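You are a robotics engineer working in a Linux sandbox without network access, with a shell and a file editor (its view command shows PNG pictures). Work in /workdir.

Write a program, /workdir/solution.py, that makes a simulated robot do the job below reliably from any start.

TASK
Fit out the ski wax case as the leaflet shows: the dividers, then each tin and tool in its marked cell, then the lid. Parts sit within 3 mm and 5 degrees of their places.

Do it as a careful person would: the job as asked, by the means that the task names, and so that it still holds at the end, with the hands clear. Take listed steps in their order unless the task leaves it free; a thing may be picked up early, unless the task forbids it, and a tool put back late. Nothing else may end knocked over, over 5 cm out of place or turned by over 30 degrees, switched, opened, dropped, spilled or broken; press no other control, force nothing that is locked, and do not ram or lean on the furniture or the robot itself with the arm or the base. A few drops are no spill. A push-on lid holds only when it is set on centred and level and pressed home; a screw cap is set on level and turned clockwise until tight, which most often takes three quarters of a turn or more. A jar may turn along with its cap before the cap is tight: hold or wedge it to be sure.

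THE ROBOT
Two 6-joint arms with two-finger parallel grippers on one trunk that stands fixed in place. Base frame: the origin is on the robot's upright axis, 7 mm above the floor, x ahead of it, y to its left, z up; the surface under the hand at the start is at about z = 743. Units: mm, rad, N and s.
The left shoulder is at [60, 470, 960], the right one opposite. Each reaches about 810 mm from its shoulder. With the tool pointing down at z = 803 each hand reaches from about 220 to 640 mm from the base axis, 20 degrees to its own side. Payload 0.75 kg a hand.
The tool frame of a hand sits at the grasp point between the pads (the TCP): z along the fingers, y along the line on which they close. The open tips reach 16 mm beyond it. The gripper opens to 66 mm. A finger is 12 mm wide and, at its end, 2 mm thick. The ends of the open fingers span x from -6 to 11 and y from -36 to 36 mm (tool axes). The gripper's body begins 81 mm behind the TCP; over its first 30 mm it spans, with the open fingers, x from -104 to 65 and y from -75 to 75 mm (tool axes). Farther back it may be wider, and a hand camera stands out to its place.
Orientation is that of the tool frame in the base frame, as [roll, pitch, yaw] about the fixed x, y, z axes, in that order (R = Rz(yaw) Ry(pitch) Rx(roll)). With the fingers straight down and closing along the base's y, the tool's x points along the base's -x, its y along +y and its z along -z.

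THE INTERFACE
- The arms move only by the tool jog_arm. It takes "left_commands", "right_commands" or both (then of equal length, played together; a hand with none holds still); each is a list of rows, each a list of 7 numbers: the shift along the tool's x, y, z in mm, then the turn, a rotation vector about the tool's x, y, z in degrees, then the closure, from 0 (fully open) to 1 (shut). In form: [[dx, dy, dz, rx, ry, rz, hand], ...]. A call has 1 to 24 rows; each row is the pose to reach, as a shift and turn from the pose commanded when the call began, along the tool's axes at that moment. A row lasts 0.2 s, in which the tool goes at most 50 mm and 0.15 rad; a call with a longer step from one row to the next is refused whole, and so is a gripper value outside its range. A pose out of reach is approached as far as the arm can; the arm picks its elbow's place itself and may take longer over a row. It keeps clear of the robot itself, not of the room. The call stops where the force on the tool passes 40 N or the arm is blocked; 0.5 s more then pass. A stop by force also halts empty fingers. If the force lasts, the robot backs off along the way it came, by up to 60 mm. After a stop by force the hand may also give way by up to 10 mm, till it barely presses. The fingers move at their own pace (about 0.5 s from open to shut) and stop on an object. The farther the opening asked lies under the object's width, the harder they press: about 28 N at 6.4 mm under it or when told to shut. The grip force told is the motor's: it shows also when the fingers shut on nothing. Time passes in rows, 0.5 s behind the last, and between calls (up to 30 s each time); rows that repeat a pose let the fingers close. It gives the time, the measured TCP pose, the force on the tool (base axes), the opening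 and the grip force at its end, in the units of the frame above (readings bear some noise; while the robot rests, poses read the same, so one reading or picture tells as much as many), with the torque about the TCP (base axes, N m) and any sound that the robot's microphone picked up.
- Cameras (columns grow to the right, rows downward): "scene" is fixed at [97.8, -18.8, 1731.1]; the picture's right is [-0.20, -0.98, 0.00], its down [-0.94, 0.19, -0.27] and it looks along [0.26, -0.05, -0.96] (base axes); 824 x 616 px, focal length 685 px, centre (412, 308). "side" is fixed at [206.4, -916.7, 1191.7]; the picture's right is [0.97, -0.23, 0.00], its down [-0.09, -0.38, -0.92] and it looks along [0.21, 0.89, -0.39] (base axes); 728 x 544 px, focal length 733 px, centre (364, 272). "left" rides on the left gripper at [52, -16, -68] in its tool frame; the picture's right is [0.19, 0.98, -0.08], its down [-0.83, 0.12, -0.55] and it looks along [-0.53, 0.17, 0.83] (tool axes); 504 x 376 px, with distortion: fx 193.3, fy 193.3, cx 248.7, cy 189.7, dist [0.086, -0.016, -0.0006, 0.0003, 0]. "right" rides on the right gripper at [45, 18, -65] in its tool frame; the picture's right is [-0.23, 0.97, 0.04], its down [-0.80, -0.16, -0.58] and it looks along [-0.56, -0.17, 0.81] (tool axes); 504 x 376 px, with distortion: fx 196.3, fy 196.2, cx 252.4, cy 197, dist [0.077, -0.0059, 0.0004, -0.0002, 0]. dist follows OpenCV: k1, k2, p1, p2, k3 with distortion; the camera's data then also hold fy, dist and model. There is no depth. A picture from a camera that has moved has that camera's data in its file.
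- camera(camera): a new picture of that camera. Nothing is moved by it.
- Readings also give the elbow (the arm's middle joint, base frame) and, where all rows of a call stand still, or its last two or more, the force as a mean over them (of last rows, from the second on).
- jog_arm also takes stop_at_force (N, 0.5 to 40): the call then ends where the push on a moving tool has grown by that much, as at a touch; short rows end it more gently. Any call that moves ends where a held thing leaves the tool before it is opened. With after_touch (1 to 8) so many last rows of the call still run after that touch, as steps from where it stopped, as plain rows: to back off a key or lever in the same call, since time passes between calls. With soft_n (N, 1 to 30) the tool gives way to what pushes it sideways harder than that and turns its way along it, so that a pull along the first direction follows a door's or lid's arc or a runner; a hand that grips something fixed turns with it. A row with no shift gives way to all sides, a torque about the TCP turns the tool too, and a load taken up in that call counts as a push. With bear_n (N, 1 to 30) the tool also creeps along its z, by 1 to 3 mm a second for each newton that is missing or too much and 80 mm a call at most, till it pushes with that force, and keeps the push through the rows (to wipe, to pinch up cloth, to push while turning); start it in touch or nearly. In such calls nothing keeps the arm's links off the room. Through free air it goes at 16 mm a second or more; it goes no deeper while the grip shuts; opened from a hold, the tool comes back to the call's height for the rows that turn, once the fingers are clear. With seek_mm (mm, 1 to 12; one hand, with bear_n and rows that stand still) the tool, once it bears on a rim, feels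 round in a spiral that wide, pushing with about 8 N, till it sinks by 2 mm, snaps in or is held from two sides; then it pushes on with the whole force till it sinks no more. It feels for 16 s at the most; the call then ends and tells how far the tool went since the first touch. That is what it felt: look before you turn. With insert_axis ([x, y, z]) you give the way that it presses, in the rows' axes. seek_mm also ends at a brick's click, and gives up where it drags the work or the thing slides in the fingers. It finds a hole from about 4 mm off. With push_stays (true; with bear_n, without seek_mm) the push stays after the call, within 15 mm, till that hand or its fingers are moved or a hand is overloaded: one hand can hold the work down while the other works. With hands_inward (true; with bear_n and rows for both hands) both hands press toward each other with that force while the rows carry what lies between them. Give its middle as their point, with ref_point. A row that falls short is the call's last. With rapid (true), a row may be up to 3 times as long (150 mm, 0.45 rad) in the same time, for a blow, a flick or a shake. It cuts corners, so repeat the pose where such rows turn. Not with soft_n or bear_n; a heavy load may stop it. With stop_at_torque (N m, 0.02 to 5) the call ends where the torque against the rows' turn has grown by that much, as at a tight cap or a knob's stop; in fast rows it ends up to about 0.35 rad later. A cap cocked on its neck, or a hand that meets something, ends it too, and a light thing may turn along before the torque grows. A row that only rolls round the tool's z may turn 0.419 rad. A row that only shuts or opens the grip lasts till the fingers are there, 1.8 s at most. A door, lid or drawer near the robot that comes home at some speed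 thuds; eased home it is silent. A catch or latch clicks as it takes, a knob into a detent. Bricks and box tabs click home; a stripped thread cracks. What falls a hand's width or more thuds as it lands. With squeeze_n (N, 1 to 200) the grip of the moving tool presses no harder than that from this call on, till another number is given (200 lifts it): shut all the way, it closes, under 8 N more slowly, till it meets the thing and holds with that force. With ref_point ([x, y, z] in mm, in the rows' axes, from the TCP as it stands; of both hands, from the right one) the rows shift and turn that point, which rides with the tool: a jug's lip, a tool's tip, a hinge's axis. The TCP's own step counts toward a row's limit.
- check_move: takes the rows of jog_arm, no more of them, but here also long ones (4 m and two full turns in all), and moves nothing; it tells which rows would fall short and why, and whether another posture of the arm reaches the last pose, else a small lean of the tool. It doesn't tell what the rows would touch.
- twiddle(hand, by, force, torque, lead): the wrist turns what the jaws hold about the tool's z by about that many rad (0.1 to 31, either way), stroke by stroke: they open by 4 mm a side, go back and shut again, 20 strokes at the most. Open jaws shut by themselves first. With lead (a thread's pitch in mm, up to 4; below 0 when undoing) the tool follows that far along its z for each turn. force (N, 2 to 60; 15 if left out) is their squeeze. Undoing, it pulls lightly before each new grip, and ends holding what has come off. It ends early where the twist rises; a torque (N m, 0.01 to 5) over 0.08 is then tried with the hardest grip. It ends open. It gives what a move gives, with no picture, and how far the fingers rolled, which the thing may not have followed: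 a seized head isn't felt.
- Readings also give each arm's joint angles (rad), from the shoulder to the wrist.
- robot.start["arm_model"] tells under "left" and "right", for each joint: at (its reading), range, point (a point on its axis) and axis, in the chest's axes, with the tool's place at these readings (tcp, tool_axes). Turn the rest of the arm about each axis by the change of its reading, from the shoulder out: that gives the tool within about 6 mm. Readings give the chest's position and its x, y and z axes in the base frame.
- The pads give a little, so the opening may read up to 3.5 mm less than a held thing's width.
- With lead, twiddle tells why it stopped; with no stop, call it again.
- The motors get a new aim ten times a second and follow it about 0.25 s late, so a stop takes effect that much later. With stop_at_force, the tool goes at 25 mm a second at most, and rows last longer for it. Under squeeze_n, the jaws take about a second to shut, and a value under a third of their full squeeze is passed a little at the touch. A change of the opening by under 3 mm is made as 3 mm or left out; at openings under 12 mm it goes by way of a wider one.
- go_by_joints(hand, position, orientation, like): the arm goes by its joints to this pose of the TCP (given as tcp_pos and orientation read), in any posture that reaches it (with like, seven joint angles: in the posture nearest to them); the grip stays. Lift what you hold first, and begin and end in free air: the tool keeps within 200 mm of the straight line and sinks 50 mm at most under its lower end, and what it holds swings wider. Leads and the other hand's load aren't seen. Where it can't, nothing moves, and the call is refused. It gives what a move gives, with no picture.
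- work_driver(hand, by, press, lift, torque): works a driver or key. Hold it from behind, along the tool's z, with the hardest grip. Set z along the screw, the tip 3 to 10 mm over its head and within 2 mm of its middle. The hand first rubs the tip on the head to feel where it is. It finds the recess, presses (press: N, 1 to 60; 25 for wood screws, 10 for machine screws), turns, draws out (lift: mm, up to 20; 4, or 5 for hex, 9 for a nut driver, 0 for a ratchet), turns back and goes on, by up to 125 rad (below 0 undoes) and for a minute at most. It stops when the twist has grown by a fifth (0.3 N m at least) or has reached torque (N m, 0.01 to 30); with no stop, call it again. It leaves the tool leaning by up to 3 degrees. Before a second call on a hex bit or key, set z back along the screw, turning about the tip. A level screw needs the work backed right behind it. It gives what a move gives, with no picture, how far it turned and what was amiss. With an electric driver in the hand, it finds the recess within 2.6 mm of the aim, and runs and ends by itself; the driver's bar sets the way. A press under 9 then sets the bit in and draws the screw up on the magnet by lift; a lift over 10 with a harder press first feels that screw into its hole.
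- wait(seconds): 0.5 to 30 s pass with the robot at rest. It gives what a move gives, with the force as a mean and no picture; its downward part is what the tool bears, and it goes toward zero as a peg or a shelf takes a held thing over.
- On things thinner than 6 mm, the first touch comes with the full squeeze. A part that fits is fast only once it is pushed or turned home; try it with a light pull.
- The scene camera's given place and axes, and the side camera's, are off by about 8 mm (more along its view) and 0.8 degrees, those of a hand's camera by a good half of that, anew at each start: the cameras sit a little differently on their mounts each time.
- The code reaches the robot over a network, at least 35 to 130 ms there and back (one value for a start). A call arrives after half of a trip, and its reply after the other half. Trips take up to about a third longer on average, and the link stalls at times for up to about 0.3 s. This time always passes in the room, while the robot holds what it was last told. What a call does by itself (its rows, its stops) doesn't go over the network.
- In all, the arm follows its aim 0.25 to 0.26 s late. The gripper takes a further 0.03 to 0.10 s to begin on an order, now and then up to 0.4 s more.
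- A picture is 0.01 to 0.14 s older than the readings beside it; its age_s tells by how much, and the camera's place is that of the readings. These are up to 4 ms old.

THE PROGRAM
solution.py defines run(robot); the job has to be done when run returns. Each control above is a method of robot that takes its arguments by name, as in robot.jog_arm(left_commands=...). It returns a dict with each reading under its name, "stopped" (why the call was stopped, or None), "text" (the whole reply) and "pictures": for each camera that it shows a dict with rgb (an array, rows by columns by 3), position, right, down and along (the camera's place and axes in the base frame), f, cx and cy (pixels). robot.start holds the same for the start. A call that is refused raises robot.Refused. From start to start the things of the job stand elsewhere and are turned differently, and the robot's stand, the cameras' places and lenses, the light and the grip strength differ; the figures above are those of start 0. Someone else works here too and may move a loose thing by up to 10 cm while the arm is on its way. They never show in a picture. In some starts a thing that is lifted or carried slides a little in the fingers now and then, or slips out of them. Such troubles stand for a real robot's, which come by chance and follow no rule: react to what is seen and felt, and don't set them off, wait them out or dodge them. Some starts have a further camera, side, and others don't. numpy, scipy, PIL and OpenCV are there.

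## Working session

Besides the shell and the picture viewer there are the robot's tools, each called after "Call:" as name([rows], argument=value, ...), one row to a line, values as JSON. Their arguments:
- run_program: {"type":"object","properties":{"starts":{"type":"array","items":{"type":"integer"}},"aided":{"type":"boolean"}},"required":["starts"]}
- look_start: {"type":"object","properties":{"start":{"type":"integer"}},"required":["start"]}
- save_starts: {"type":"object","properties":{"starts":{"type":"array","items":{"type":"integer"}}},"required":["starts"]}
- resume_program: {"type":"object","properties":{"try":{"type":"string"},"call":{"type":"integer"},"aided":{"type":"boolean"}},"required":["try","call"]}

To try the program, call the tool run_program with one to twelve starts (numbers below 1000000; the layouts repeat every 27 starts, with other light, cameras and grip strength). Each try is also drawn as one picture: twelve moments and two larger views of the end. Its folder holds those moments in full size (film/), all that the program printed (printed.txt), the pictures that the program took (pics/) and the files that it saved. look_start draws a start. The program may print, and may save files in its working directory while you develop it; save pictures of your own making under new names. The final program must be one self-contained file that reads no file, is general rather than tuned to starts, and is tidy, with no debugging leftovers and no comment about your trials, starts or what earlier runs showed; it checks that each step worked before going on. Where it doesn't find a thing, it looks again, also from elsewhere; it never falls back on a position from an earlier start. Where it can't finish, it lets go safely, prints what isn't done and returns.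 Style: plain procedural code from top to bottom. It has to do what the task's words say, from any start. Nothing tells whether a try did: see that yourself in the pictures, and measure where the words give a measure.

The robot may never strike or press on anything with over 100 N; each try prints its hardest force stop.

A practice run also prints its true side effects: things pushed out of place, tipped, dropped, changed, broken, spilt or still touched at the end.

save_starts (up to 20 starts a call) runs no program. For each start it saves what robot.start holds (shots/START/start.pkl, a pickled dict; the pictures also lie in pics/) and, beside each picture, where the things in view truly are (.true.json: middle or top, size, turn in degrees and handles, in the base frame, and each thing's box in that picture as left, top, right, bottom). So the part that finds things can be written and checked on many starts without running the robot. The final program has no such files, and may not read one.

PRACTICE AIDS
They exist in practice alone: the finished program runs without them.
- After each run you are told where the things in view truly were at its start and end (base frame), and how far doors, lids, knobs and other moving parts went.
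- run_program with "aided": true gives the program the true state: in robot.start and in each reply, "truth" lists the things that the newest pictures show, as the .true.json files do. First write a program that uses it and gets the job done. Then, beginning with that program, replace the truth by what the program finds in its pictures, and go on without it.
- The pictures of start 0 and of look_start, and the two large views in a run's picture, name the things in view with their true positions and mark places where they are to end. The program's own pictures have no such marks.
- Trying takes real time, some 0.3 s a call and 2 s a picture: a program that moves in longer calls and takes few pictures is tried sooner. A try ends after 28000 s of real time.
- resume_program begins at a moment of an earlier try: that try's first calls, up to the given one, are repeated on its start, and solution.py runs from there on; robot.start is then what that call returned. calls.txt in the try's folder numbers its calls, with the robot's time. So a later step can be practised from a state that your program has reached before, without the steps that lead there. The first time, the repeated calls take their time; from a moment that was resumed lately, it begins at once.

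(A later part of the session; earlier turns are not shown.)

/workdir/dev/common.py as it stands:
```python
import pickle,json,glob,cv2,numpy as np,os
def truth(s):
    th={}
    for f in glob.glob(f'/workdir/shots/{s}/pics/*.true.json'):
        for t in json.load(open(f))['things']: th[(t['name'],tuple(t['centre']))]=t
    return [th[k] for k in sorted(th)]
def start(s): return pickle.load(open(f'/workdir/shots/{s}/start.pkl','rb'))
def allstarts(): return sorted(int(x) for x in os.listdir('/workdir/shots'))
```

```bash
cd /workdir; ls runs/005_start0 runs/005_start0/pics | head -30; head -70 runs/005_start0/printed.txt; head -20 runs/005_start0/calls.txt | cut -c1-200
```

```text
runs/005_start0:
calls.txt
film
film.png
log.pkl
pics
printed.txt
solution.py

runs/005_start0/pics:
000_left.json
000_left.png
000_right.json
000_right.png
000_scene.json
000_scene.png
000_side.json
000_side.png
003_scene.json
003_scene.png
004_side.json
004_side.png
008_right.json
008_right.png
010_right.json
010_right.png
013_right.json
013_right.png
015_right.json
015_right.png
/workdir/runs/005_start0 ['.link', 'solution.py', 'printed.txt', 'pics'] True 2 ['Refused', 'start']
left to [ 300.  380. 1000.] err [3.7 0.1 0.4] [ 0.21  0.69 -0.02] None [3.6, -2.0, 0.2] [] 1.42 2.0
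time: 2.0
left_tcp_pos: [303.7, 380.1, 1000.4]
left_orientation: [3.138, -0.012, -3.142]
left_contact_force: [3.6, -2.0, 0.2]
left_wrist_torque: [-0.04, -0.12, 0.0]
left_gripper_width: 66.0
left_grasp_force: 0.1
left_joint angles: [0.353, -0.297, 0.0, 2.084, 0.0, 1.368, 0.351]
left_elbow: [31.1, 481.1, 1264.0]
right_tcp_pos: [370.9, -191.8, 1013.2]
right_orientation: [-3.135, -0.012, -3.14]
right_contact_force: [-1.2, -0.1, -1.9]
right_wrist_torque: [0.08, -0.07, -0.03]
right_gripper_width: 66.0
right_grasp_force: 0.1
right_joint angles: [0.728, 0.211, 0.0, 1.452, 0.003, 1.492, 0.726]
right_elbow: [151.0, -389.1, 1241.0]
left joints allow a turn about the tool's z of: [3.316, -2.618]
chest position: [0.0, 0.1, 960.0]
chest axes: [[1.0, 0.0, 0.0], [0.0, 1.0, 0.0], [0.0, 0.0, 1.0]]
right to [ 250. -420. 1050.] err [4.  1.  4.5] [-0.09  0.63  0.09] None [4.9, 1.3, 1.8] [] 1.68 4.4
pic 1 scene 0.99
taken dict_keys(['stopped', 'text', 'taken', 'truth', 'pictures'])
pic 2 side 0.75
right hand would fall short: row 1 (row 1: the arm is stretched; short by 562.0 mm and 0.0 rad; no clear posture reaches the last pose from here)
every row is in reach
right to [ 600. -200. 1010.] err [-1.5 -2.9  1.2] [-0.02  0.88 -0.1 ] None [-8.9, -4.4, -3.6] [] 2.31 8.2
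pic 3 right 0.94
right to [ 600. -116. 1010.] err [ -1.  -34.4  -2.8] [-0.45  1.39  0.06] None [-3.9, -2.4, -1.0] [] 0.78 9.4
pic 4 right 0.63
right to [ 600.  -30. 1010.] err [-8.000e-01 -1.171e+02  1.000e-01] [-0.14  0.71  0.26] None [0.3, 0.9, 1.0] [] 0.61 10.3
pic 5 right 0.77
right to [ 560. -116.  900.] err [  -2.8 -115.5  -18.2] [-0.99  2.48  0.35] None [7.0, 4.3, -1.4] [] 1.38 12.5
pic 6 right 0.56
right to [ 400. -116.  900.] err [  -1.9 -116.8  -11.5] [-0.78  0.98 -0.2 ] None [4.9, 4.0, 0.0] [] 1.22 14.4
pic 7 right 0.55
right to [ 380. -116.  850.] err [  -0.6 -115.7    5.1] [ 0.09 -0.23  0.26] None [2.3, 0.8, 1.6] [] 0.88 15.8
pic 8 right 0.78
right to [ 380. -116.  820.] err [  -1.4 -114.1    5.5] [ 0.38 -0.4   0.21] None [1.1, 0.6, 1.3] [] 0.7 16.9
pic 9 right 0.57
pic 10 side 0.65
pic 11 scene 0.85
right to [ 400. -116.  850.] err [  -4.3 -114.5    1.2] [-0.28  0.02  0.37] None [-6.3, -3.2, 0.0] [] 1.31 19.1
pic 12 right 0.61
right to [ 380. -116.  820.] err [  -1.5 -116.1    2.9] [-0.08  0.08 -0.05] None [0.9, 0.9, 0.9] [] 0.86 20.5
pic 13 right 0.56
right to [ 400. -130.  830.] err [  -6.5 -116.1   -8.4] [-0.97  1.47 -0.08] None [5.7, 3.1, -2.1] [] 2.52 24.2
pic 14 right 0.9
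right to [400. -70. 815.] err [  -5.3 -118.4    2.2] [ 0.    0.09 -0.01] None [-4.9, -3.9, 1.1] [] 0.87 25.6
pic 15 right 0.6
right to [400. -70. 815.] err [  -4.  -115.8    2. ] [-0.02  0.62 -0.14] None [-4.4, -5.4, 0.8] [] 1.25 27.5
pic 16 right 0.55
right to [ 400. -160.  820.] err [  -7.  -114.3  -10. ] [-0.92  1.77  0.49] None [4.7, 3.5, -1.7] [] 6.26 32.8
right to [ 400. -160.  820.] err [  -5.8 -114.1   -8.6] [-0.58  1.69  0.29] None [4.4, 2.6, -2.3] [] 1.59 34.6
pic 17 right 0.78
right to [ 400. -160.  900.] err [  -7.  -117.3  -12.5] [-1.01  2.18 -0.01] None [0.8, -0.5, -3.1] [] 2.43 38.4
right to [ 300. -380.  900.] err [  -2.4 -115.3   -1.2] [0.49 1.32 0.02] None [4.3, 0.4, -0.5] [] 1.81 40.6
pic 18 right 0.67
right to [ 250. -420.  850.] err [  -2.2 -114.9    0.9] [0.61 0.69 0.09] None [3.6, -0.4, -0.9] [] 1.02 42.1
pic 19 right 0.56
left to [350. 120. 880.] err [-0.3  3.3  2.3] [0.32 0.29 0.09] None [-4.1, 4.8, -0.7] [] 1.79 44.9
pic 20 left 0.96
left to [300. 120. 820.] err [ 2.  -0.7  5. ] [0.09 0.11 0.09] None [0.2, -0.8, 2.4] [] 0.99 46.4
pic 21 left 0.63
left to [410. 120. 820.] err [-2.6  0.7  4. ] [0.32 0.4  0.02] None [-4.9, 3.7, 0.2] [] 1.15 48.2
pic 22 left 0.65
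left to [410. 120. 820.] err [-2.5  0.6  4.1] [0.32 0.4  0.02] None [-1.9, 1.7, 0.7] [] 1.08 49.9
45.9 0.1
1 2.0 s jog_arm
2 4.4 s jog_arm
3 4.5 s camera
4 4.7 s camera
5 4.8 s check_move
6 4.9 s check_move
7 8.2 s jog_arm
8 8.2 s camera
9 9.4 s jog_arm
10 9.5 s camera
11 10.3 s jog_arm
12 10.4 s camera
13 12.5 s jog_arm
14 12.6 s camera
15 14.4 s jog_arm
16 14.5 s camera
17 15.8 s jog_arm
18 15.9 s camera
19 16.9 s jog_arm
20 17.1 s camera
```

View /workdir/runs/005_start0/film.png

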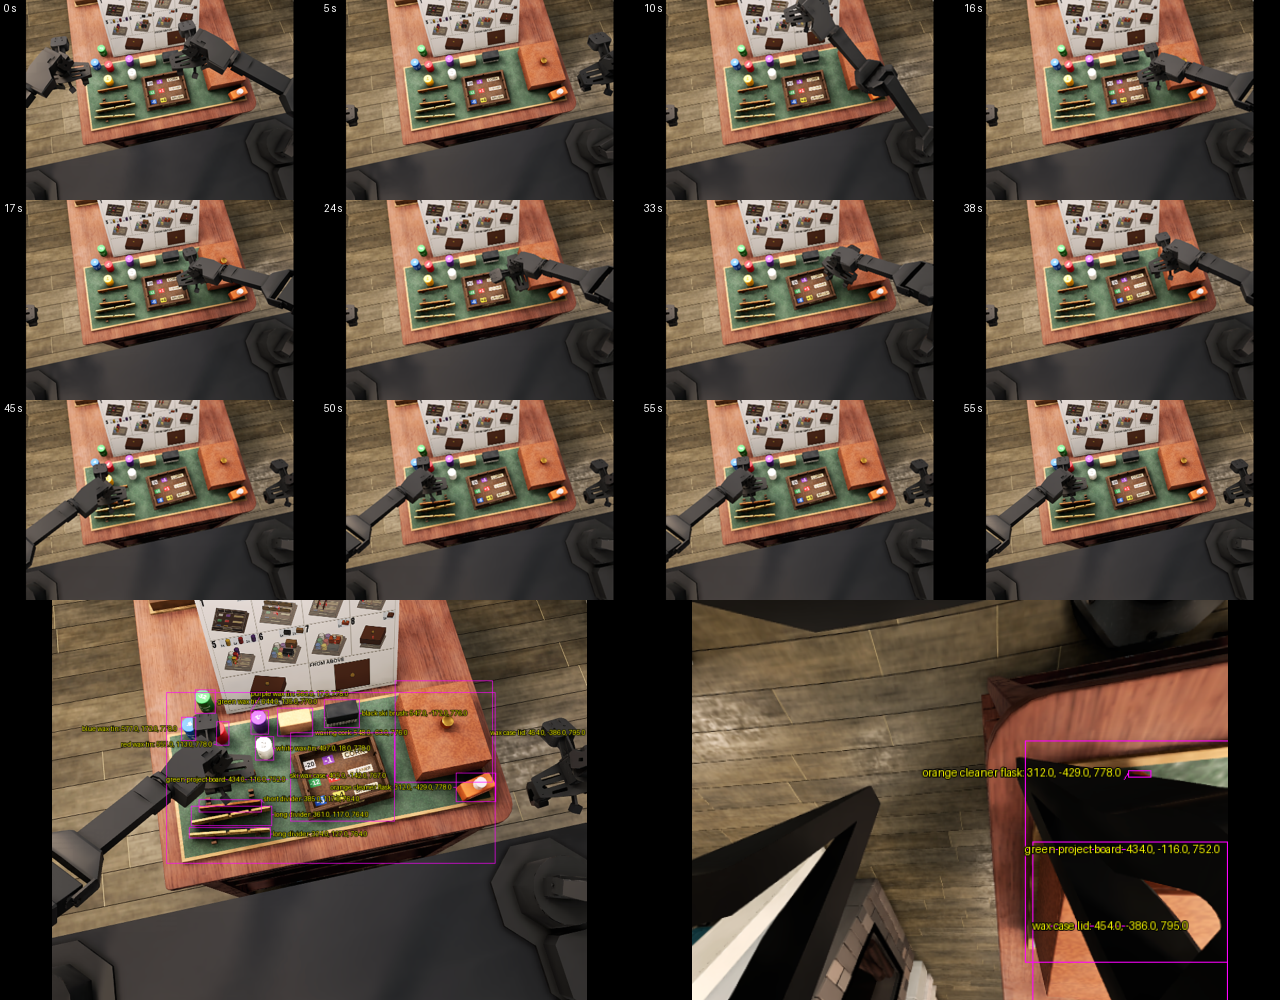

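```bash
cd /workdir; cat >> dev/common.py <<'E'
def sheet(ims,name,cols=2,scale=1.0,interp=cv2.INTER_CUBIC):
    ims=[cv2.resize(np.ascontiguousarray(i),None,fx=scale,fy=scale,interpolation=interp) if scale!=1 else i for i in ims]
    ims=[np.dstack([i]*3) if i.ndim==2 else i for i in ims]
    h=max(i.shape[0] for i in ims); w=max(i.shape[1] for i in ims)
    rows=(len(ims)+cols-1)//cols
    o=np.zeros((rows*h,cols*w,3),np.uint8)
    for k,i in enumerate(ims): o[k//cols*h:k//cols*h+i.shape[0],k%cols*w:k%cols*w+i.shape[1]]=np.clip(i,0,255)
    cv2.imwrite(f'/workdir/v/{name}.png',o[...,::-1])
E
cd dev; python3 -c "
from common import *
L=pickle.load(open('../runs/005_start0/log.pkl','rb'))
for i,r in enumerate(L): print(i,list(r['pictures']),[(t['centre'],t['yaw']) for t in r['truth'] if t['name']=='ski wax case'])
print(L[3]['truth'][:2], L[3]['taken'])
P=lambda i:list(L[i]['pictures'].values())[0]['rgb']
sheet([P(i)[::-1,::-1] for i in (3,5,6,7)],'a',2,1.9)
sheet([P(i) for i in (20,21,22,24,25,26)],'b',2,1.6)
"
```

```text
0 ['scene', 'right', 'left', 'side'] [([399.0, -116.0, 767.0], -90.0)]
1 ['scene'] [([399.0, -116.0, 767.0], -90.0)]
2 ['side'] [([399.0, -116.0, 767.0], -90.0)]
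3 ['right'] []
4 ['right'] []
5 ['right'] []
6 ['right'] []
7 ['right'] [([399.0, -116.0, 767.0], -90.0)]
8 ['right'] [([399.0, -116.0, 767.0], -90.0)]
9 ['right'] [([399.0, -116.0, 767.0], -90.0)]
10 ['side'] [([399.0, -116.0, 767.0], -90.0)]
11 ['scene'] [([399.0, -116.0, 767.0], -90.0)]
12 ['right'] [([399.0, -116.0, 767.0], -90.0)]
13 ['right'] [([399.0, -116.0, 767.0], -90.0)]
14 ['right'] [([399.0, -116.0, 767.0], -90.0)]
15 ['right'] [([399.0, -116.0, 767.0], -90.0)]
16 ['right'] [([399.0, -116.0, 767.0], -90.0)]
17 ['right'] [([405.0, -142.0, 767.0], -86.0)]
18 ['right'] [([405.0, -142.0, 767.0], -86.0)]
19 ['right'] [([405.0, -142.0, 767.0], -86.0)]
20 ['left'] [([405.0, -142.0, 767.0], -86.0)]
21 ['left'] [([405.0, -142.0, 767.0], -86.0)]
22 ['left'] [([405.0, -142.0, 767.0], -86.0)]
23 ['left'] [([405.0, -142.0, 767.0], -86.0)]
24 ['left'] [([405.0, -142.0, 767.0], -86.0)]
25 ['left'] [([405.0, -142.0, 767.0], -86.0)]
26 ['left'] [([405.0, -142.0, 767.0], -86.0)]
27 ['side'] [([405.0, -142.0, 767.0], -86.0)]
[{'name': 'long divider', 'centre': [324.0, 127.0, 764.0], 'size': [173.0, 5.0, 26.0], 'yaw': 82.0, 'tilt': 0, 'foot_top_z': [751.0, 777.0]}, {'name': 'short divider', 'centre': [385.0, 117.0, 764.0], 'size': [135.0, 5.0, 26.0], 'yaw': 85.0, 'tilt': 0, 'foot_top_z': [751.0, 777.0]}] 
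```

View /workdir/v/a.png

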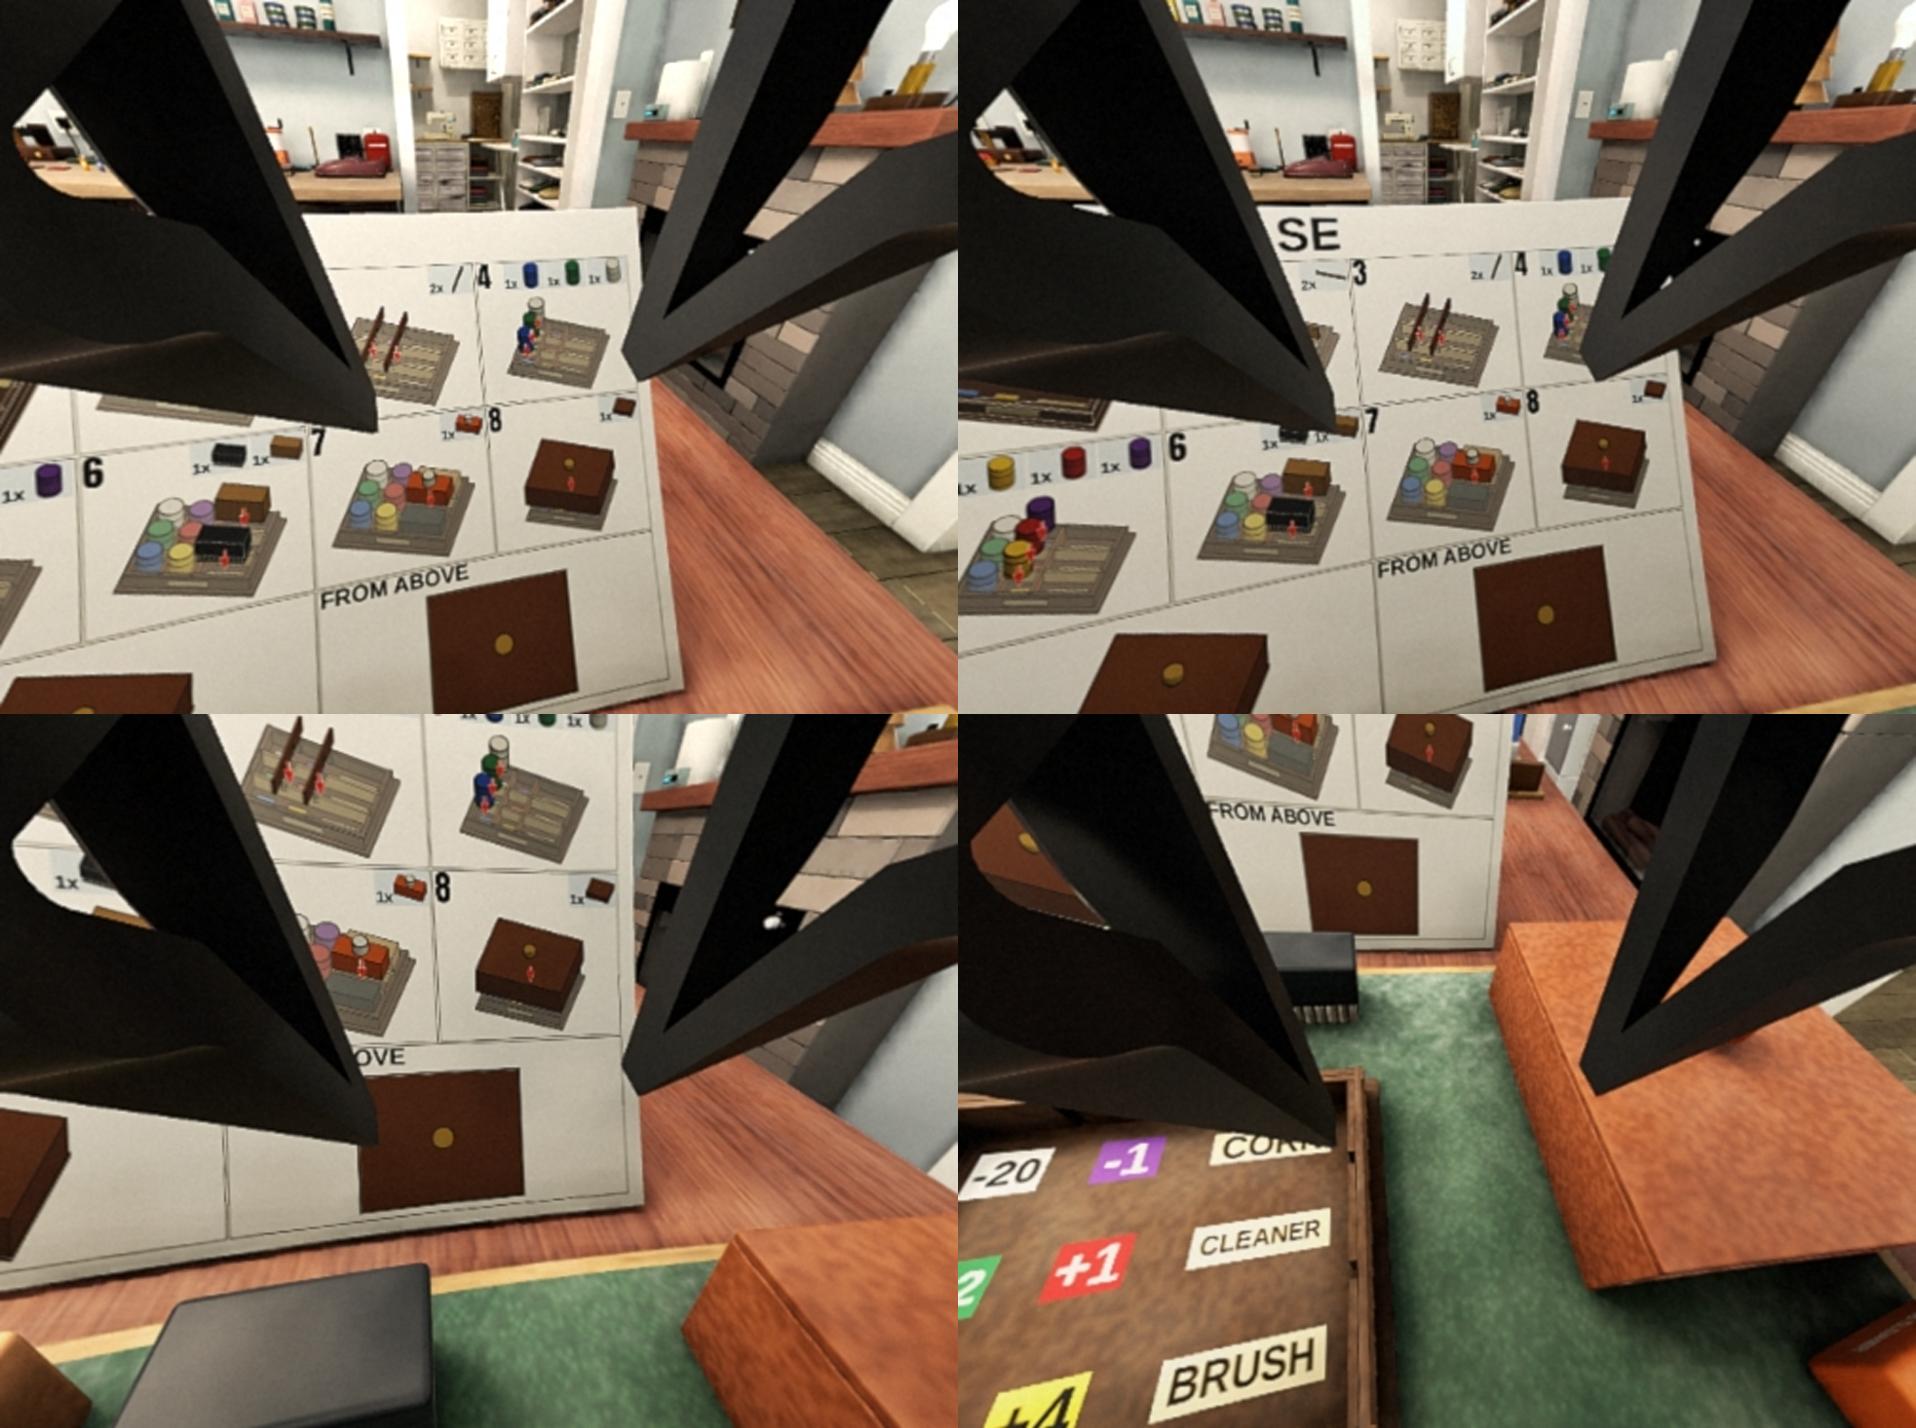

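View /workdir/v/b.png

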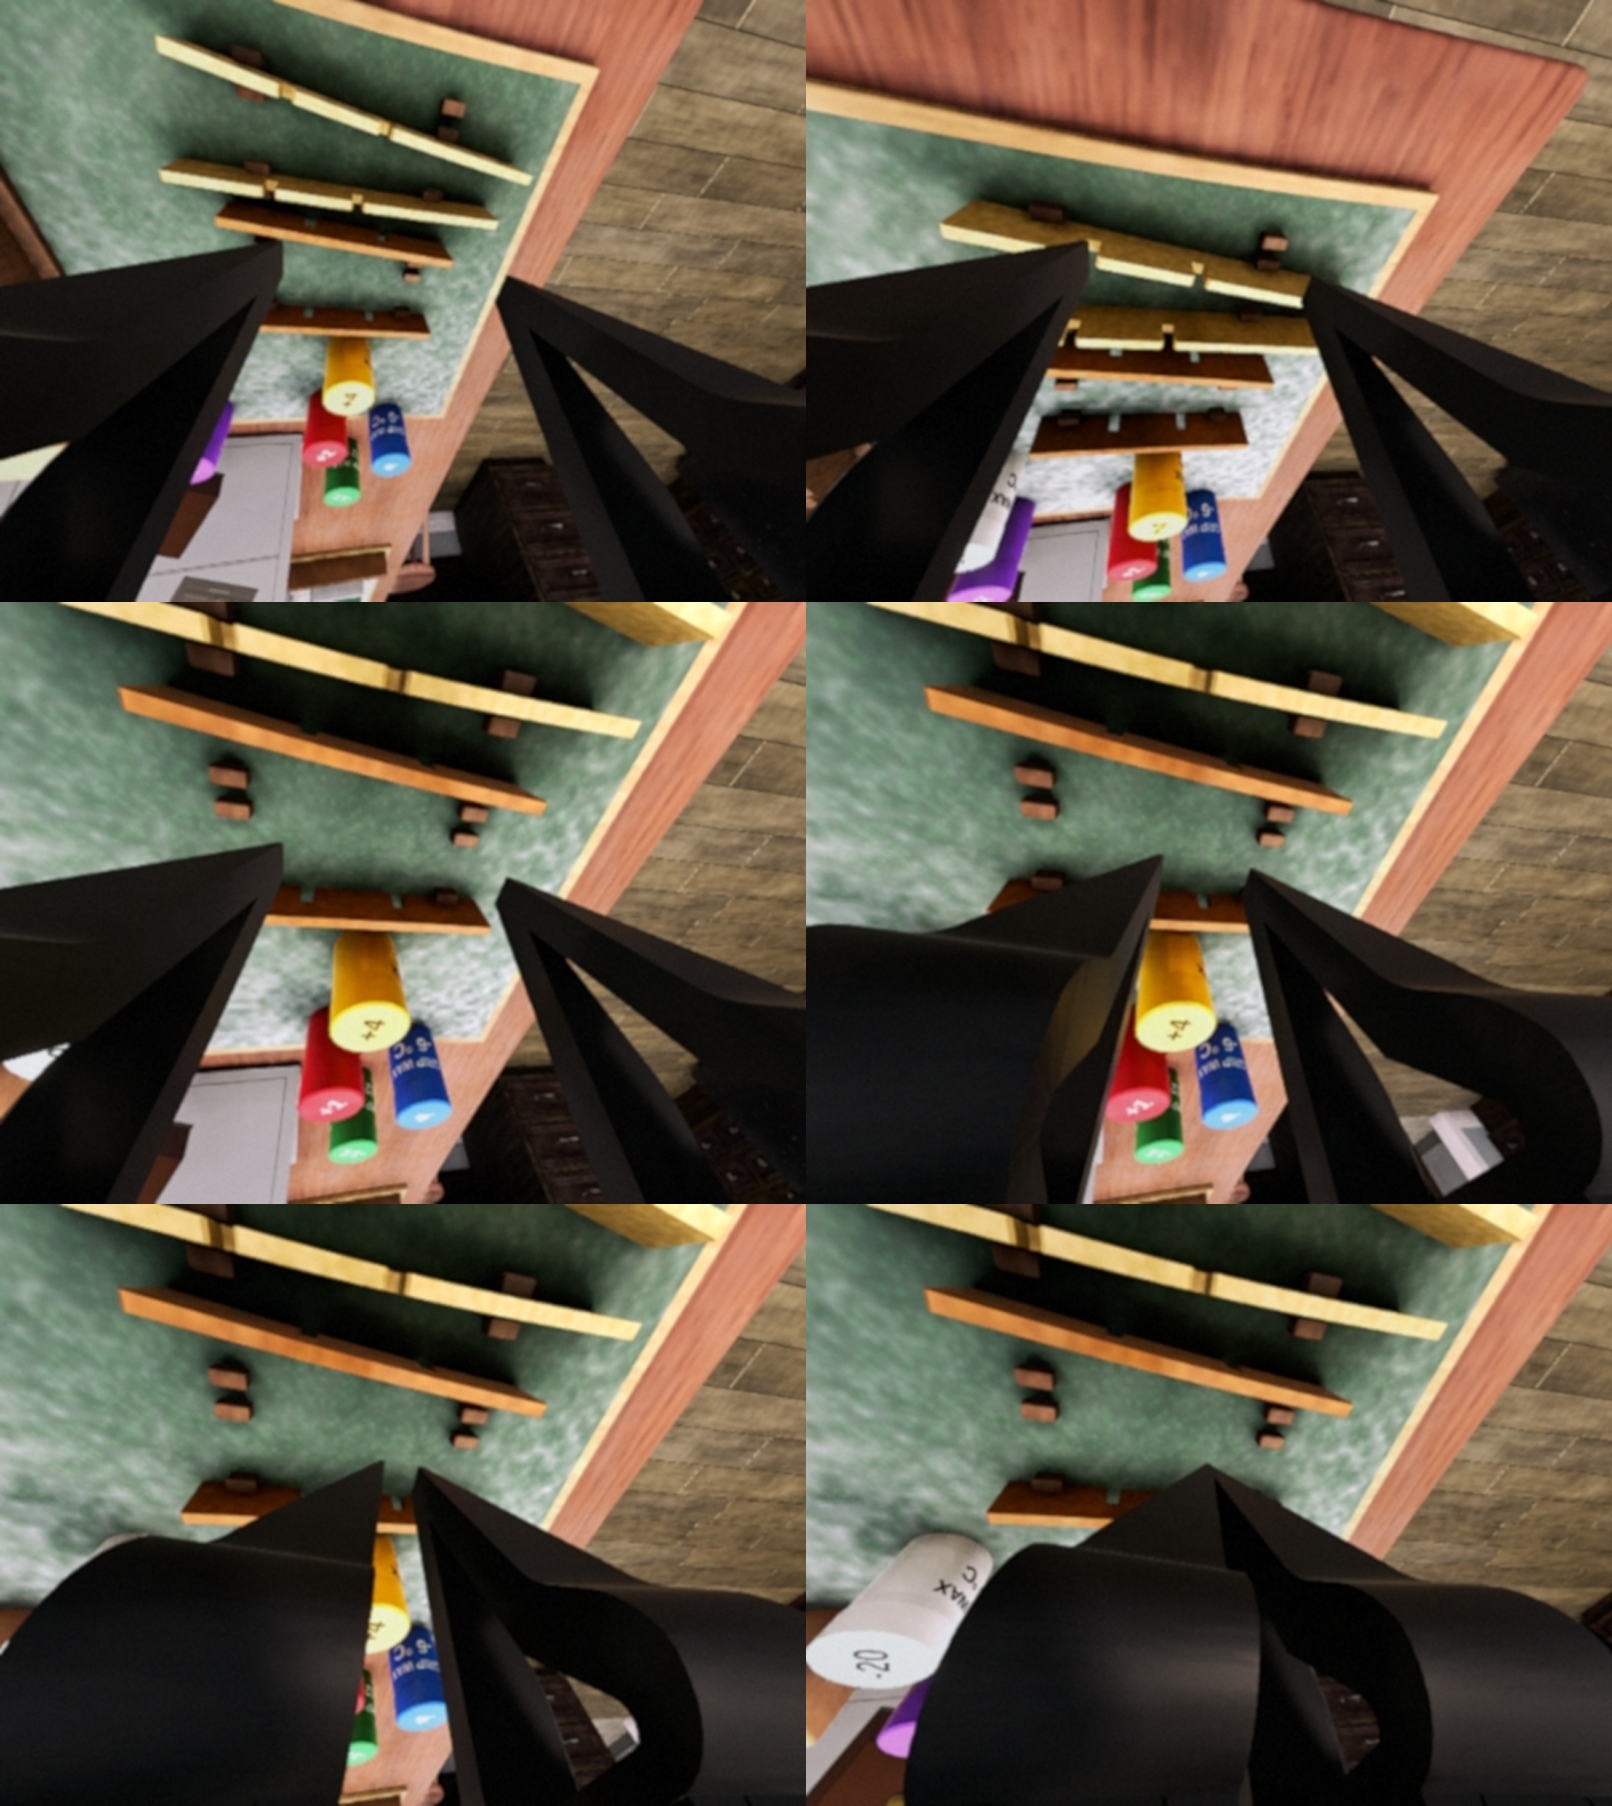

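```bash
cd /workdir/dev; cat > ov3.py <<'E'
from common import *
from scipy.spatial.transform import Rotation as Rot
np.set_printoptions(suppress=True,precision=2,linewidth=200)
A=[]
for s in allstarts():
    d=start(s)
    for h in('left','right'):
        p=d['pictures'][h]; R=Rot.from_euler('xyz',d[h+'_orientation']).as_matrix()
        A.append(np.r_[R.T@(p['position']-d[h+'_tcp_pos']),R.T@p['along'],R.T@p['right'],p['f'],p['dist'][:2],p['rgb'].shape[:2]])
        if s in(0,1,2,3,27,28): print(s,h,A[-1])
A=np.array(A); print(A.min(0));print(A.max(0));print(A.mean(0));print(A.std(0))
print('distance to left/right shoulder')
for s in range(27):
    T=truth(s); c=[t for t in T if t['name']=='ski wax case'][0]
    D=lambda p:(int(np.hypot(p[0]-60,p[1]-470)),int(np.hypot(p[0]-60,p[1]+470)))
    g=lambda n:[D(t['centre']) for t in T if n in t['name']]
    print(s,'case',D(c['centre']),'div',np.max(g('divider'),0),'tins',sorted(x[0] for x in g('tin')),'cork',*g('cork'),'br',*g('brush'),'fl',*g('flask'),'lid',*g('lid'),[int((t['yaw']-c['yaw'])%360) for t in T if 'long' in t['name']])
E
python3 ov3.py
```

```text
0 left [ 51.75 -16.39 -67.28  -0.53   0.17   0.83   0.19   0.98  -0.08 193.3    0.09  -0.02 376.   504.  ]
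0 right [ 46.14  18.02 -64.11  -0.56  -0.16   0.81  -0.23   0.97   0.04 196.3    0.08  -0.01 376.   504.  ]
1 left [ 52.76 -16.45 -65.44  -0.55   0.09   0.83   0.17   0.99   0.   216.7    0.04  -0.02 376.   504.  ]
1 right [ 51.61  11.84 -69.87  -0.56  -0.19   0.8   -0.32   0.95   0.   210.3    0.1   -0.04 376.   504.  ]
2 left [ 52.92  -9.75 -69.75  -0.65   0.1    0.76   0.26   0.96   0.09 188.1    0.1   -0.03 376.   504.  ]
2 right [ 54.92  14.47 -67.3   -0.63  -0.17   0.76  -0.25   0.97   0.02 217.8    0.06  -0.02 376.   504.  ]
3 left [ 47.01 -18.44 -68.54  -0.59   0.21   0.78   0.25   0.96  -0.07 181.5    0.04  -0.   376.   504.  ]
3 right [ 55.14  12.28 -66.45  -0.65  -0.12   0.75  -0.23   0.97  -0.05 210.     0.06  -0.01 376.   504.  ]
27 left [ 39.38 -13.04 -56.72  -0.6    0.22   0.77   0.27   0.96  -0.07 195.1    0.1   -0.03 376.   504.  ]
27 right [ 54.63  13.4  -67.92  -0.52  -0.12   0.84  -0.27   0.96  -0.02 215.2    0.05  -0.01 376.   504.  ]
28 left [ 51.13 -12.19 -64.88  -0.64   0.16   0.75   0.28   0.96   0.04 190.9    0.1   -0.03 376.   504.  ]
28 right [ 47.55  17.59 -68.18  -0.56  -0.1    0.82  -0.23   0.97  -0.04 187.     0.08  -0.02 376.   504.  ]
[ 39.38 -19.32 -69.87  -0.65  -0.22   0.75  -0.35   0.93  -0.11 163.7    0.04  -0.05 376.   504.  ]
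[ 58.02  20.62 -56.72  -0.5    0.23   0.85   0.37   0.99   0.11 226.2    0.1    0.   376.   504.  ]
[ 51.33   0.16 -66.69  -0.57  -0.     0.8    0.01   0.96   0.01 196.17   0.08  -0.02 376.   504.  ]
[ 3.7  14.04  2.05  0.04  0.15  0.03  0.26  0.01  0.05 13.45  0.02  0.01  0.    0.  ]
distance to left/right shoulder
0 case (676, 490) div [526 704] tins [548, 596, 610, 628, 673, 676] cork (722, 635) br (805, 570) fl (933, 255) lid (942, 402) [172, 180]
1 case (640, 469) div [474 683] tins [484, 529, 547, 567, 601, 648] cork (665, 604) br (749, 541) fl (829, 259) lid (866, 414) [180, 174]
2 case (604, 554) div [466 766] tins [458, 517, 538, 554, 579, 615] cork (653, 692) br (731, 623) fl (597, 448) lid (831, 460) [180, 179]
3 case (643, 516) div [480 714] tins [505, 543, 564, 597, 610, 692] cork (683, 652) br (763, 589) fl (807, 299) lid (871, 444) [180, 180]
4 case (675, 398) div [530 629] tins [583, 593, 618, 632, 653, 674] cork (723, 526) br (804, 449) fl (873, 172) lid (906, 281) [183, 180]
5 case (678, 462) div [557 680] tins [609, 621, 622, 672, 693, 744] cork (738, 590) br (810, 517) fl (860, 221) lid (893, 344) [180, 181]
6 case (672, 454) div [517 673] tins [561, 587, 604, 621, 642, 692] cork (723, 585) br (801, 514) fl (878, 204) lid (942, 355) [180, 180]
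7 case (641, 507) div [477 718] tins [485, 494, 567, 573, 577, 635] cork (676, 653) br (763, 590) fl (769, 316) lid (918, 441) [162, 180]
8 case (754, 419) div [602 622] tins [604, 642, 657, 699, 742, 750] cork (794, 564) br (877, 510) fl (933, 192) lid (985, 382) [180, 178]
9 case (514, 661) div [429 888] tins [452, 469, 481, 539, 561, 612] cork (595, 789) br (658, 707) fl (746, 342) lid (783, 483) [180, 180]
10 case (740, 451) div [592 653] tins [610, 651, 679, 699, 714, 720] cork (792, 591) br (869, 530) fl (849, 305) lid (972, 400) [180, 180]
11 case (579, 561) div [455 779] tins [479, 495, 519, 556, 571, 577] cork (636, 690) br (710, 615) fl (779, 295) lid (830, 432) [180, 180]
12 case (574, 568) div [436 791] tins [462, 471, 494, 525, 571, 573] cork (627, 707) br (707, 632) fl (824, 337) lid (814, 483) [180, 181]
13 case (607, 618) div [453 814] tins [494, 517, 537, 545, 547, 623] cork (657, 767) br (737, 706) fl (857, 388) lid (878, 551) [180, 180]
14 case (654, 508) div [477 710] tins [477, 517, 529, 565, 573, 590] cork (678, 659) br (769, 604) fl (711, 339) lid (954, 468) [180, 180]
15 case (577, 607) div [493 838] tins [525, 552, 577, 582, 625, 647] cork (661, 734) br (724, 650) fl (696, 352) lid (841, 439) [180, 180]
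16 case (581, 660) div [445 845] tins [441, 490, 495, 521, 556, 566] cork (626, 801) br (702, 746) fl (819, 458) lid (810, 617) [180, 180]
17 case (624, 658) div [467 830] tins [495, 511, 555, 578, 604, 613] cork (669, 805) br (747, 754) fl (805, 470) lid (896, 618) [180, 180]
18 case (630, 540) div [478 744] tins [480, 518, 540, 577, 609, 662] cork (669, 682) br (751, 620) fl (739, 353) lid (866, 472) [180, 180]
19 case (566, 556) div [423 775] tins [455, 473, 493, 522, 558, 611] cork (613, 692) br (693, 619) fl (723, 337) lid (827, 417) [180, 180]
20 case (725, 415) div [569 632] tins [548, 607, 616, 669, 687, 696] cork (768, 560) br (853, 496) fl (884, 244) lid (1033, 365) [180, 177]
21 case (588, 646) div [383 785] tins [363, 433, 456, 467, 506, 516] cork (588, 797) br (682, 765) fl (870, 491) lid (895, 651) [180, 180]
22 case (599, 497) div [455 713] tins [469, 501, 518, 532, 588, 604] cork (642, 622) br (720, 549) fl (742, 307) lid (891, 395) [180, 180]
23 case (508, 628) div [345 827] tins [340, 403, 437, 450, 451, 524] cork (544, 765) br (625, 700) fl (633, 438) lid (761, 551) [180, 180]
24 case (650, 433) div [514 664] tins [526, 581, 593, 613, 642, 683] cork (703, 559) br (782, 478) fl (751, 260) lid (879, 305) [180, 180]
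25 case (701, 569) div [558 748] tins [571, 599, 635, 641, 653, 657] cork (742, 712) br (821, 664) fl (831, 353) lid (924, 521) [180, 187]
26 case (698, 517) div [560 715] tins [564, 610, 624, 670, 695, 705] cork (747, 659) br (824, 600) fl (722, 360) lid (964, 495) [180, 180]
```

```bash
cd /workdir/dev; cat > kin0.py <<'E'
from common import *
from scipy.spatial.transform import Rotation as Rot
np.set_printoptions(suppress=True,precision=4,linewidth=200)
for s in (0,21,5):
  d=start(s)
  print(d['chest position'],d['chest axes'])
  for h in('left','right'):
    m=d['arm_model'][h]
    R=np.eye(3);t=np.zeros(3);P=[];A=[]
    for j in (0,1,3,4,5,6):
        a=np.array(m['axis'][j]);p=np.array(m['point'][j])
        P.append(R@p+t);A.append(R@a)
        r=Rot.from_rotvec(-a*m['at'][j]).as_matrix()
        t=R@(p-r@p)+t;R=R@r
    if s==0: print(h,np.c_[P,A],sep='\n')
    print(R@m['tcp']+t,(R@np.array(m['tool_axes']).T).ravel())
E
python3 kin0.py
```

```text
[0.0, 0.1, 960.0] [[1.0, 0.0, 0.0], [0.0, 1.0, 0.0], [0.0, 0.0, 1.0]]
left
[[ 60.     470.     -48.1      0.       0.      -1.    ]
 [ 60.     470.       0.      -0.0001   1.       0.    ]
 [119.5029 469.9833 299.9608  -0.0001   1.      -0.    ]
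 [119.4409 469.9799 499.9828  -0.0001  -0.      -1.    ]
 [119.4594 469.9783 600.0005  -0.0001   1.       0.    ]
 [119.4704 470.007  704.8113  -0.0001   0.      -1.    ]]
[119.3735 470.0141 799.8198] [ 1.      0.0007 -0.0007 -0.0007  1.     -0.      0.0007 -0.      1.    ]
right
[[  60.     -470.      -48.        0.        0.        1.    ]
 [  60.     -470.        0.       -0.        1.        0.    ]
 [ 119.5959 -469.9737  299.9995   -0.        1.       -0.    ]
 [ 119.5846 -469.9409  499.9599    0.        0.        1.    ]
 [ 119.5749 -470.0283  599.9813    0.0001    1.       -0.    ]
 [ 119.6032 -470.0212  704.7933   -0.        0.0001    1.    ]]
[ 119.5436 -470.0164  799.803 ] [ 1.     -0.0008 -0.0008  0.0008  1.      0.0001  0.0008 -0.0001  1.    ]
[0.1, 0.1, 960.0] [[1.0, -0.0004, 0.0], [0.0004, 1.0, 0.0], [0.0, 0.0, 1.0]]
[119.537  470.0095 799.7173] [ 1.      0.0005 -0.0008 -0.0005  1.      0.      0.0008 -0.      1.    ]
[ 119.4252 -470.0151  799.7493] [ 1.     -0.0008 -0.0009  0.0008  1.      0.      0.0009 -0.      1.    ]
[-0.0, 0.1, 960.0] [[1.0, 0.0, 0.0], [0.0, 1.0, 0.0], [0.0, 0.0, 1.0]]
[119.4379 469.9432 799.6982] [ 1.      0.0006 -0.0009 -0.0006  1.      0.0001  0.0008 -0.0001  1.    ]
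[ 119.3894 -469.9242  799.6319] [ 1.     -0.001  -0.0008  0.001   1.     -0.      0.0008  0.      1.    ]
```

```bash
cd /workdir/dev; cat > base0.py <<'E'
import numpy as np, pickle, time
from scipy.spatial.transform import Rotation as Rot
np.set_printoptions(suppress=True,precision=2,linewidth=200)
DOWN=np.diag([-1.,1,-1])
SH={'left':np.array([60,470.1,960.]),'right':np.array([60,-469.9,960.])}
SG={'left':np.array([-1,1,1,-1,1,-1.]),'right':np.ones(6)}
LO=np.array([-3.054,-1.815,.035,-3.054,-1.8326,-3.054]);HI=np.array([3.054,1.2217,3.1067,3.054,2.199,3.054])
def rz(a): c,s=np.cos(a),np.sin(a); return np.array([[c,-s,0],[s,c,0],[0,0,1.]])
def ry(a): c,s=np.cos(a),np.sin(a); return np.array([[c,0,s],[0,1.,0],[-s,0,c]])
def rx(a): c,s=np.cos(a),np.sin(a); return np.array([[1.,0,0],[0,c,-s],[0,s,c]])
D=np.pi/180
def fk(h,q):
    R=rz(q[0])@ry(q[1]); p=SH[h]+R@[59.55,0,300]; R=R@ry(q[2]); p=p+R@[0,0,300]; R=R@rz(q[3])@ry(q[4])@rz(q[5]); return p+R@[0,0,199.8],R
def ik(h,p,R):
    w=p-R[:,2]*199.8-SH[h]; q0=np.arctan2(w[1],w[0]); r=np.hypot(w[0],w[1]); d=np.linalg.norm(w)
    a=np.hypot(59.55,300); b=300; o=np.arctan2(59.55,300)
    c=(d*d-a*a-b*b)/(2*a*b)
    if abs(c)>1: return None
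    e=np.arccos(c); q1=np.arctan2(r,w[2])-np.arctan2(b*np.sin(e),a+b*np.cos(e))-o; q2=e+o
    M=(rz(q0)@ry(q1+q2)).T@R
    return np.array([q0,q1,q2,np.arctan2(M[1,2],M[0,2]),np.arccos(M[2,2]),np.arctan2(M[2,1],-M[2,0])])
class X:
    def __init__(s,robot):
        s.robot=robot; s.r=robot.start; s.cmd={}; s.log=[]; s.pics=[]; s.g={'left':0,'right':0}
    def pose(s,h): return np.array(s.r[h+'_tcp_pos']),Rot.from_euler('xyz',s.r[h+'_orientation']).as_matrix()
    def rec(s,h,r,tag=''):
        s.r=r; s.log.append(dict(h=h,tag=tag,cmd=s.cmd[h],qc=ik(h,*s.cmd[h]),qm=ik(h,*s.pose(h)),pose=s.pose(h),r=r))
        if r['stopped']: print('STOP',r['stopped'])
    def goto(s,h,p,R,tag='goto'):
        p=np.array(p,float)
        r=s.robot.go_by_joints(hand=h,position=list(p),orientation=list(Rot.from_matrix(R).as_euler('xyz')),like=list(np.insert(ik(h,p,R)*SG[h],2,0)))
        s.cmd[h]=(p,R); s.rec(h,r,tag)
    def rows(s,h,poses,g=None,tag='',**kw):
        if g is not None: s.g[h]=g
        for k in range(0,len(poses),24):
            p0,R0=s.cmd[h]
            rows=[list(R0.T@(p-p0))+list(Rot.from_matrix(R0.T@R).as_rotvec()/D)+[s.g[h]] for p,R in poses[k:k+24]]
            r=s.robot.jog_arm(**{h+'_commands':rows},**kw); s.cmd[h]=poses[k:k+24][-1]; s.rec(h,r,tag)
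        return r
    def move(s,h,p,R,g=None,tag='',hold=0,step=35,**kw):
        p=np.array(p,float); p0,R0=s.cmd[h]; w=Rot.from_matrix(R0.T@R).as_rotvec()
        n=int(max(np.linalg.norm(p-p0)/step,np.linalg.norm(w)/0.12))+1
        P=[(p0+(p-p0)*i/n,R0@Rot.from_rotvec(w*i/n).as_matrix()) for i in range(1,n+1)]
        for a in P:
            q=ik(h,*a)
            if q is None or (q<LO).any() or (q>HI).any() or q[2]<0.45: print('unreachable',h,p); return None
        return s.rows(h,P+P[-1:]*hold,g,tag,**kw)
    def pic(s,c,tag=''):
        r=s.robot.camera(camera=c); s.pics.append(dict(cam=c,tag=tag,pic=r['pictures'][c],truth=r.get('truth'),r={k:v for k,v in s.r.items() if k!='pictures'})); return r['pictures'][c]
    def save(s): pickle.dump(dict(log=s.log,pics=s.pics,start=s.robot.start),open('log.pkl','wb'))
E
cd ..; cat > solution.py <<'E'
import sys; sys.path.insert(0,'/workdir/dev')
from base0 import *
def run(robot):
    x=X(robot)
    x.goto('left',[330,420,1000],DOWN); x.goto('right',[330,-450,1000],DOWN)
    x.pic('scene')
    h='right'
    for p,R in [([400,-116,920],DOWN),([440,-116,860],DOWN),([380,-116,830],DOWN),([480,-116,840],DOWN),([360,-116,870],ry(25*D)@DOWN),([500,-116,870],ry(-25*D)@DOWN),
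                ([400,-100,860],rz(45*D)@DOWN),([400,-80,860],rz(90*D)@DOWN),([400,-140,830],rz(90*D)@DOWN),([400,-40,830],rz(90*D)@DOWN),([400,-30,870],rz(90*D)@ry(-25*D)@DOWN),
                ([370,-90,870],rz(135*D)@DOWN),([350,-116,860],rz(178*D)@DOWN),([400,-116,830],rz(178*D)@DOWN),([400,-80,860],rz(90*D)@DOWN),([440,-116,860],DOWN),([400,-160,860],rz(-90*D)@DOWN),([400,-190,830],rz(-90*D)@DOWN),([400,-90,830],rz(-90*D)@DOWN)]:
        if x.move(h,p,R,hold=1): x.pic(h)
    x.move(h,[440,-116,870],DOWN,1,hold=2); x.pic(h,'f')
    q0=x.log[-1]['qc']
    x.rec(h,robot.wait(seconds=3),'wait')
    for j in range(6):
        for d in [.004,.008,.016,.024,.032,.04,.036,.028,.02,.012,.004,-.004,-.012,-.02,0]:
            q=q0.copy(); q[j]+=d
            x.rows(h,[fk(h,q)],tag=f'j{j}')
            if d in (.016,.04,.02,.004,-.02,0): x.pic(h,f'j{j}')
    x.save()
E
```

```text
(no output)
```

Call:
run_program(starts=[0], aided=true)

```text
start 0: the program ran to its end; ended at 132 s after 176 calls; force stops 0; side effects: none; picture: runs/006_start0/film.png
truly, at the start (base frame, mm): long divider middle [324.0, 127.0, 764.0], turned 82.0 degrees; short divider middle [385.0, 117.0, 764.0], turned 85.0 degrees; long divider middle [361.0, 117.0, 764.0], turned 90.0 degrees; short divider middle [450.0, 117.0, 764.0], turned 90.0 degrees; white wax tin middle [497.0, 18.0, 778.0], turned 168.0 degrees; green wax tin middle [644.0, 135.0, 770.0], turned -119.0 degrees; blue wax tin middle [577.0, 172.0, 778.0], turned -75.0 degrees; purple wax tin middle [563.0, 17.0, 778.0], turned 110.0 degrees; red wax tin middle [555.0, 113.0, 778.0], turned 141.0 degrees; yellow wax tin middle [487.0, 126.0, 778.0], turned 169.0 degrees; waxing cork middle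 [548.0, -63.0, 776.0], turned -90.0 degrees; black ski brush middle [547.0, -172.0, 776.0], turned -90.0 degrees; orange cleaner flask middle [312.0, -429.0, 778.0], turned 101.0 degrees; wax case lid middle [454.0, -386.0, 795.0], turned 0.0 degrees; ski wax case middle [399.0, -116.0, 767.0], turned -90.0 degrees; green project board middle [434.0, -116.0, 752.0], turned -90.0 degrees
truly, at the end (base frame, mm): long divider middle [324.0, 127.0, 764.0], turned 82.0 degrees; short divider middle [385.0, 117.0, 764.0], turned 85.0 degrees; long divider middle [361.0, 117.0, 764.0], turned 90.0 degrees; short divider middle [450.0, 117.0, 764.0], turned 90.0 degrees; white wax tin middle [497.0, 18.0, 778.0], turned 168.0 degrees; green wax tin middle [644.0, 135.0, 770.0], turned -119.0 degrees; blue wax tin middle [577.0, 172.0, 778.0], turned -75.0 degrees; purple wax tin middle [563.0, 17.0, 778.0], turned 110.0 degrees; red wax tin middle [555.0, 113.0, 778.0], turned 141.0 degrees; yellow wax tin middle [487.0, 126.0, 778.0], turned 169.0 degrees; waxing cork middle [548.0, -63.0, 776.0], turned -90.0 degrees; black ski brush middle [547.0, -172.0, 776.0], turned -90.0 degrees; orange cleaner flask middle [312.0, -429.0, 778.0], turned 101.0 degrees; wax case lid middle [454.0, -386.0, 795.0], turned 0.0 degrees; ski wax case middle [399.0, -116.0, 767.0], turned -90.0 degrees; green project board middle [434.0, -116.0, 752.0], turned -90.0 degrees
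```

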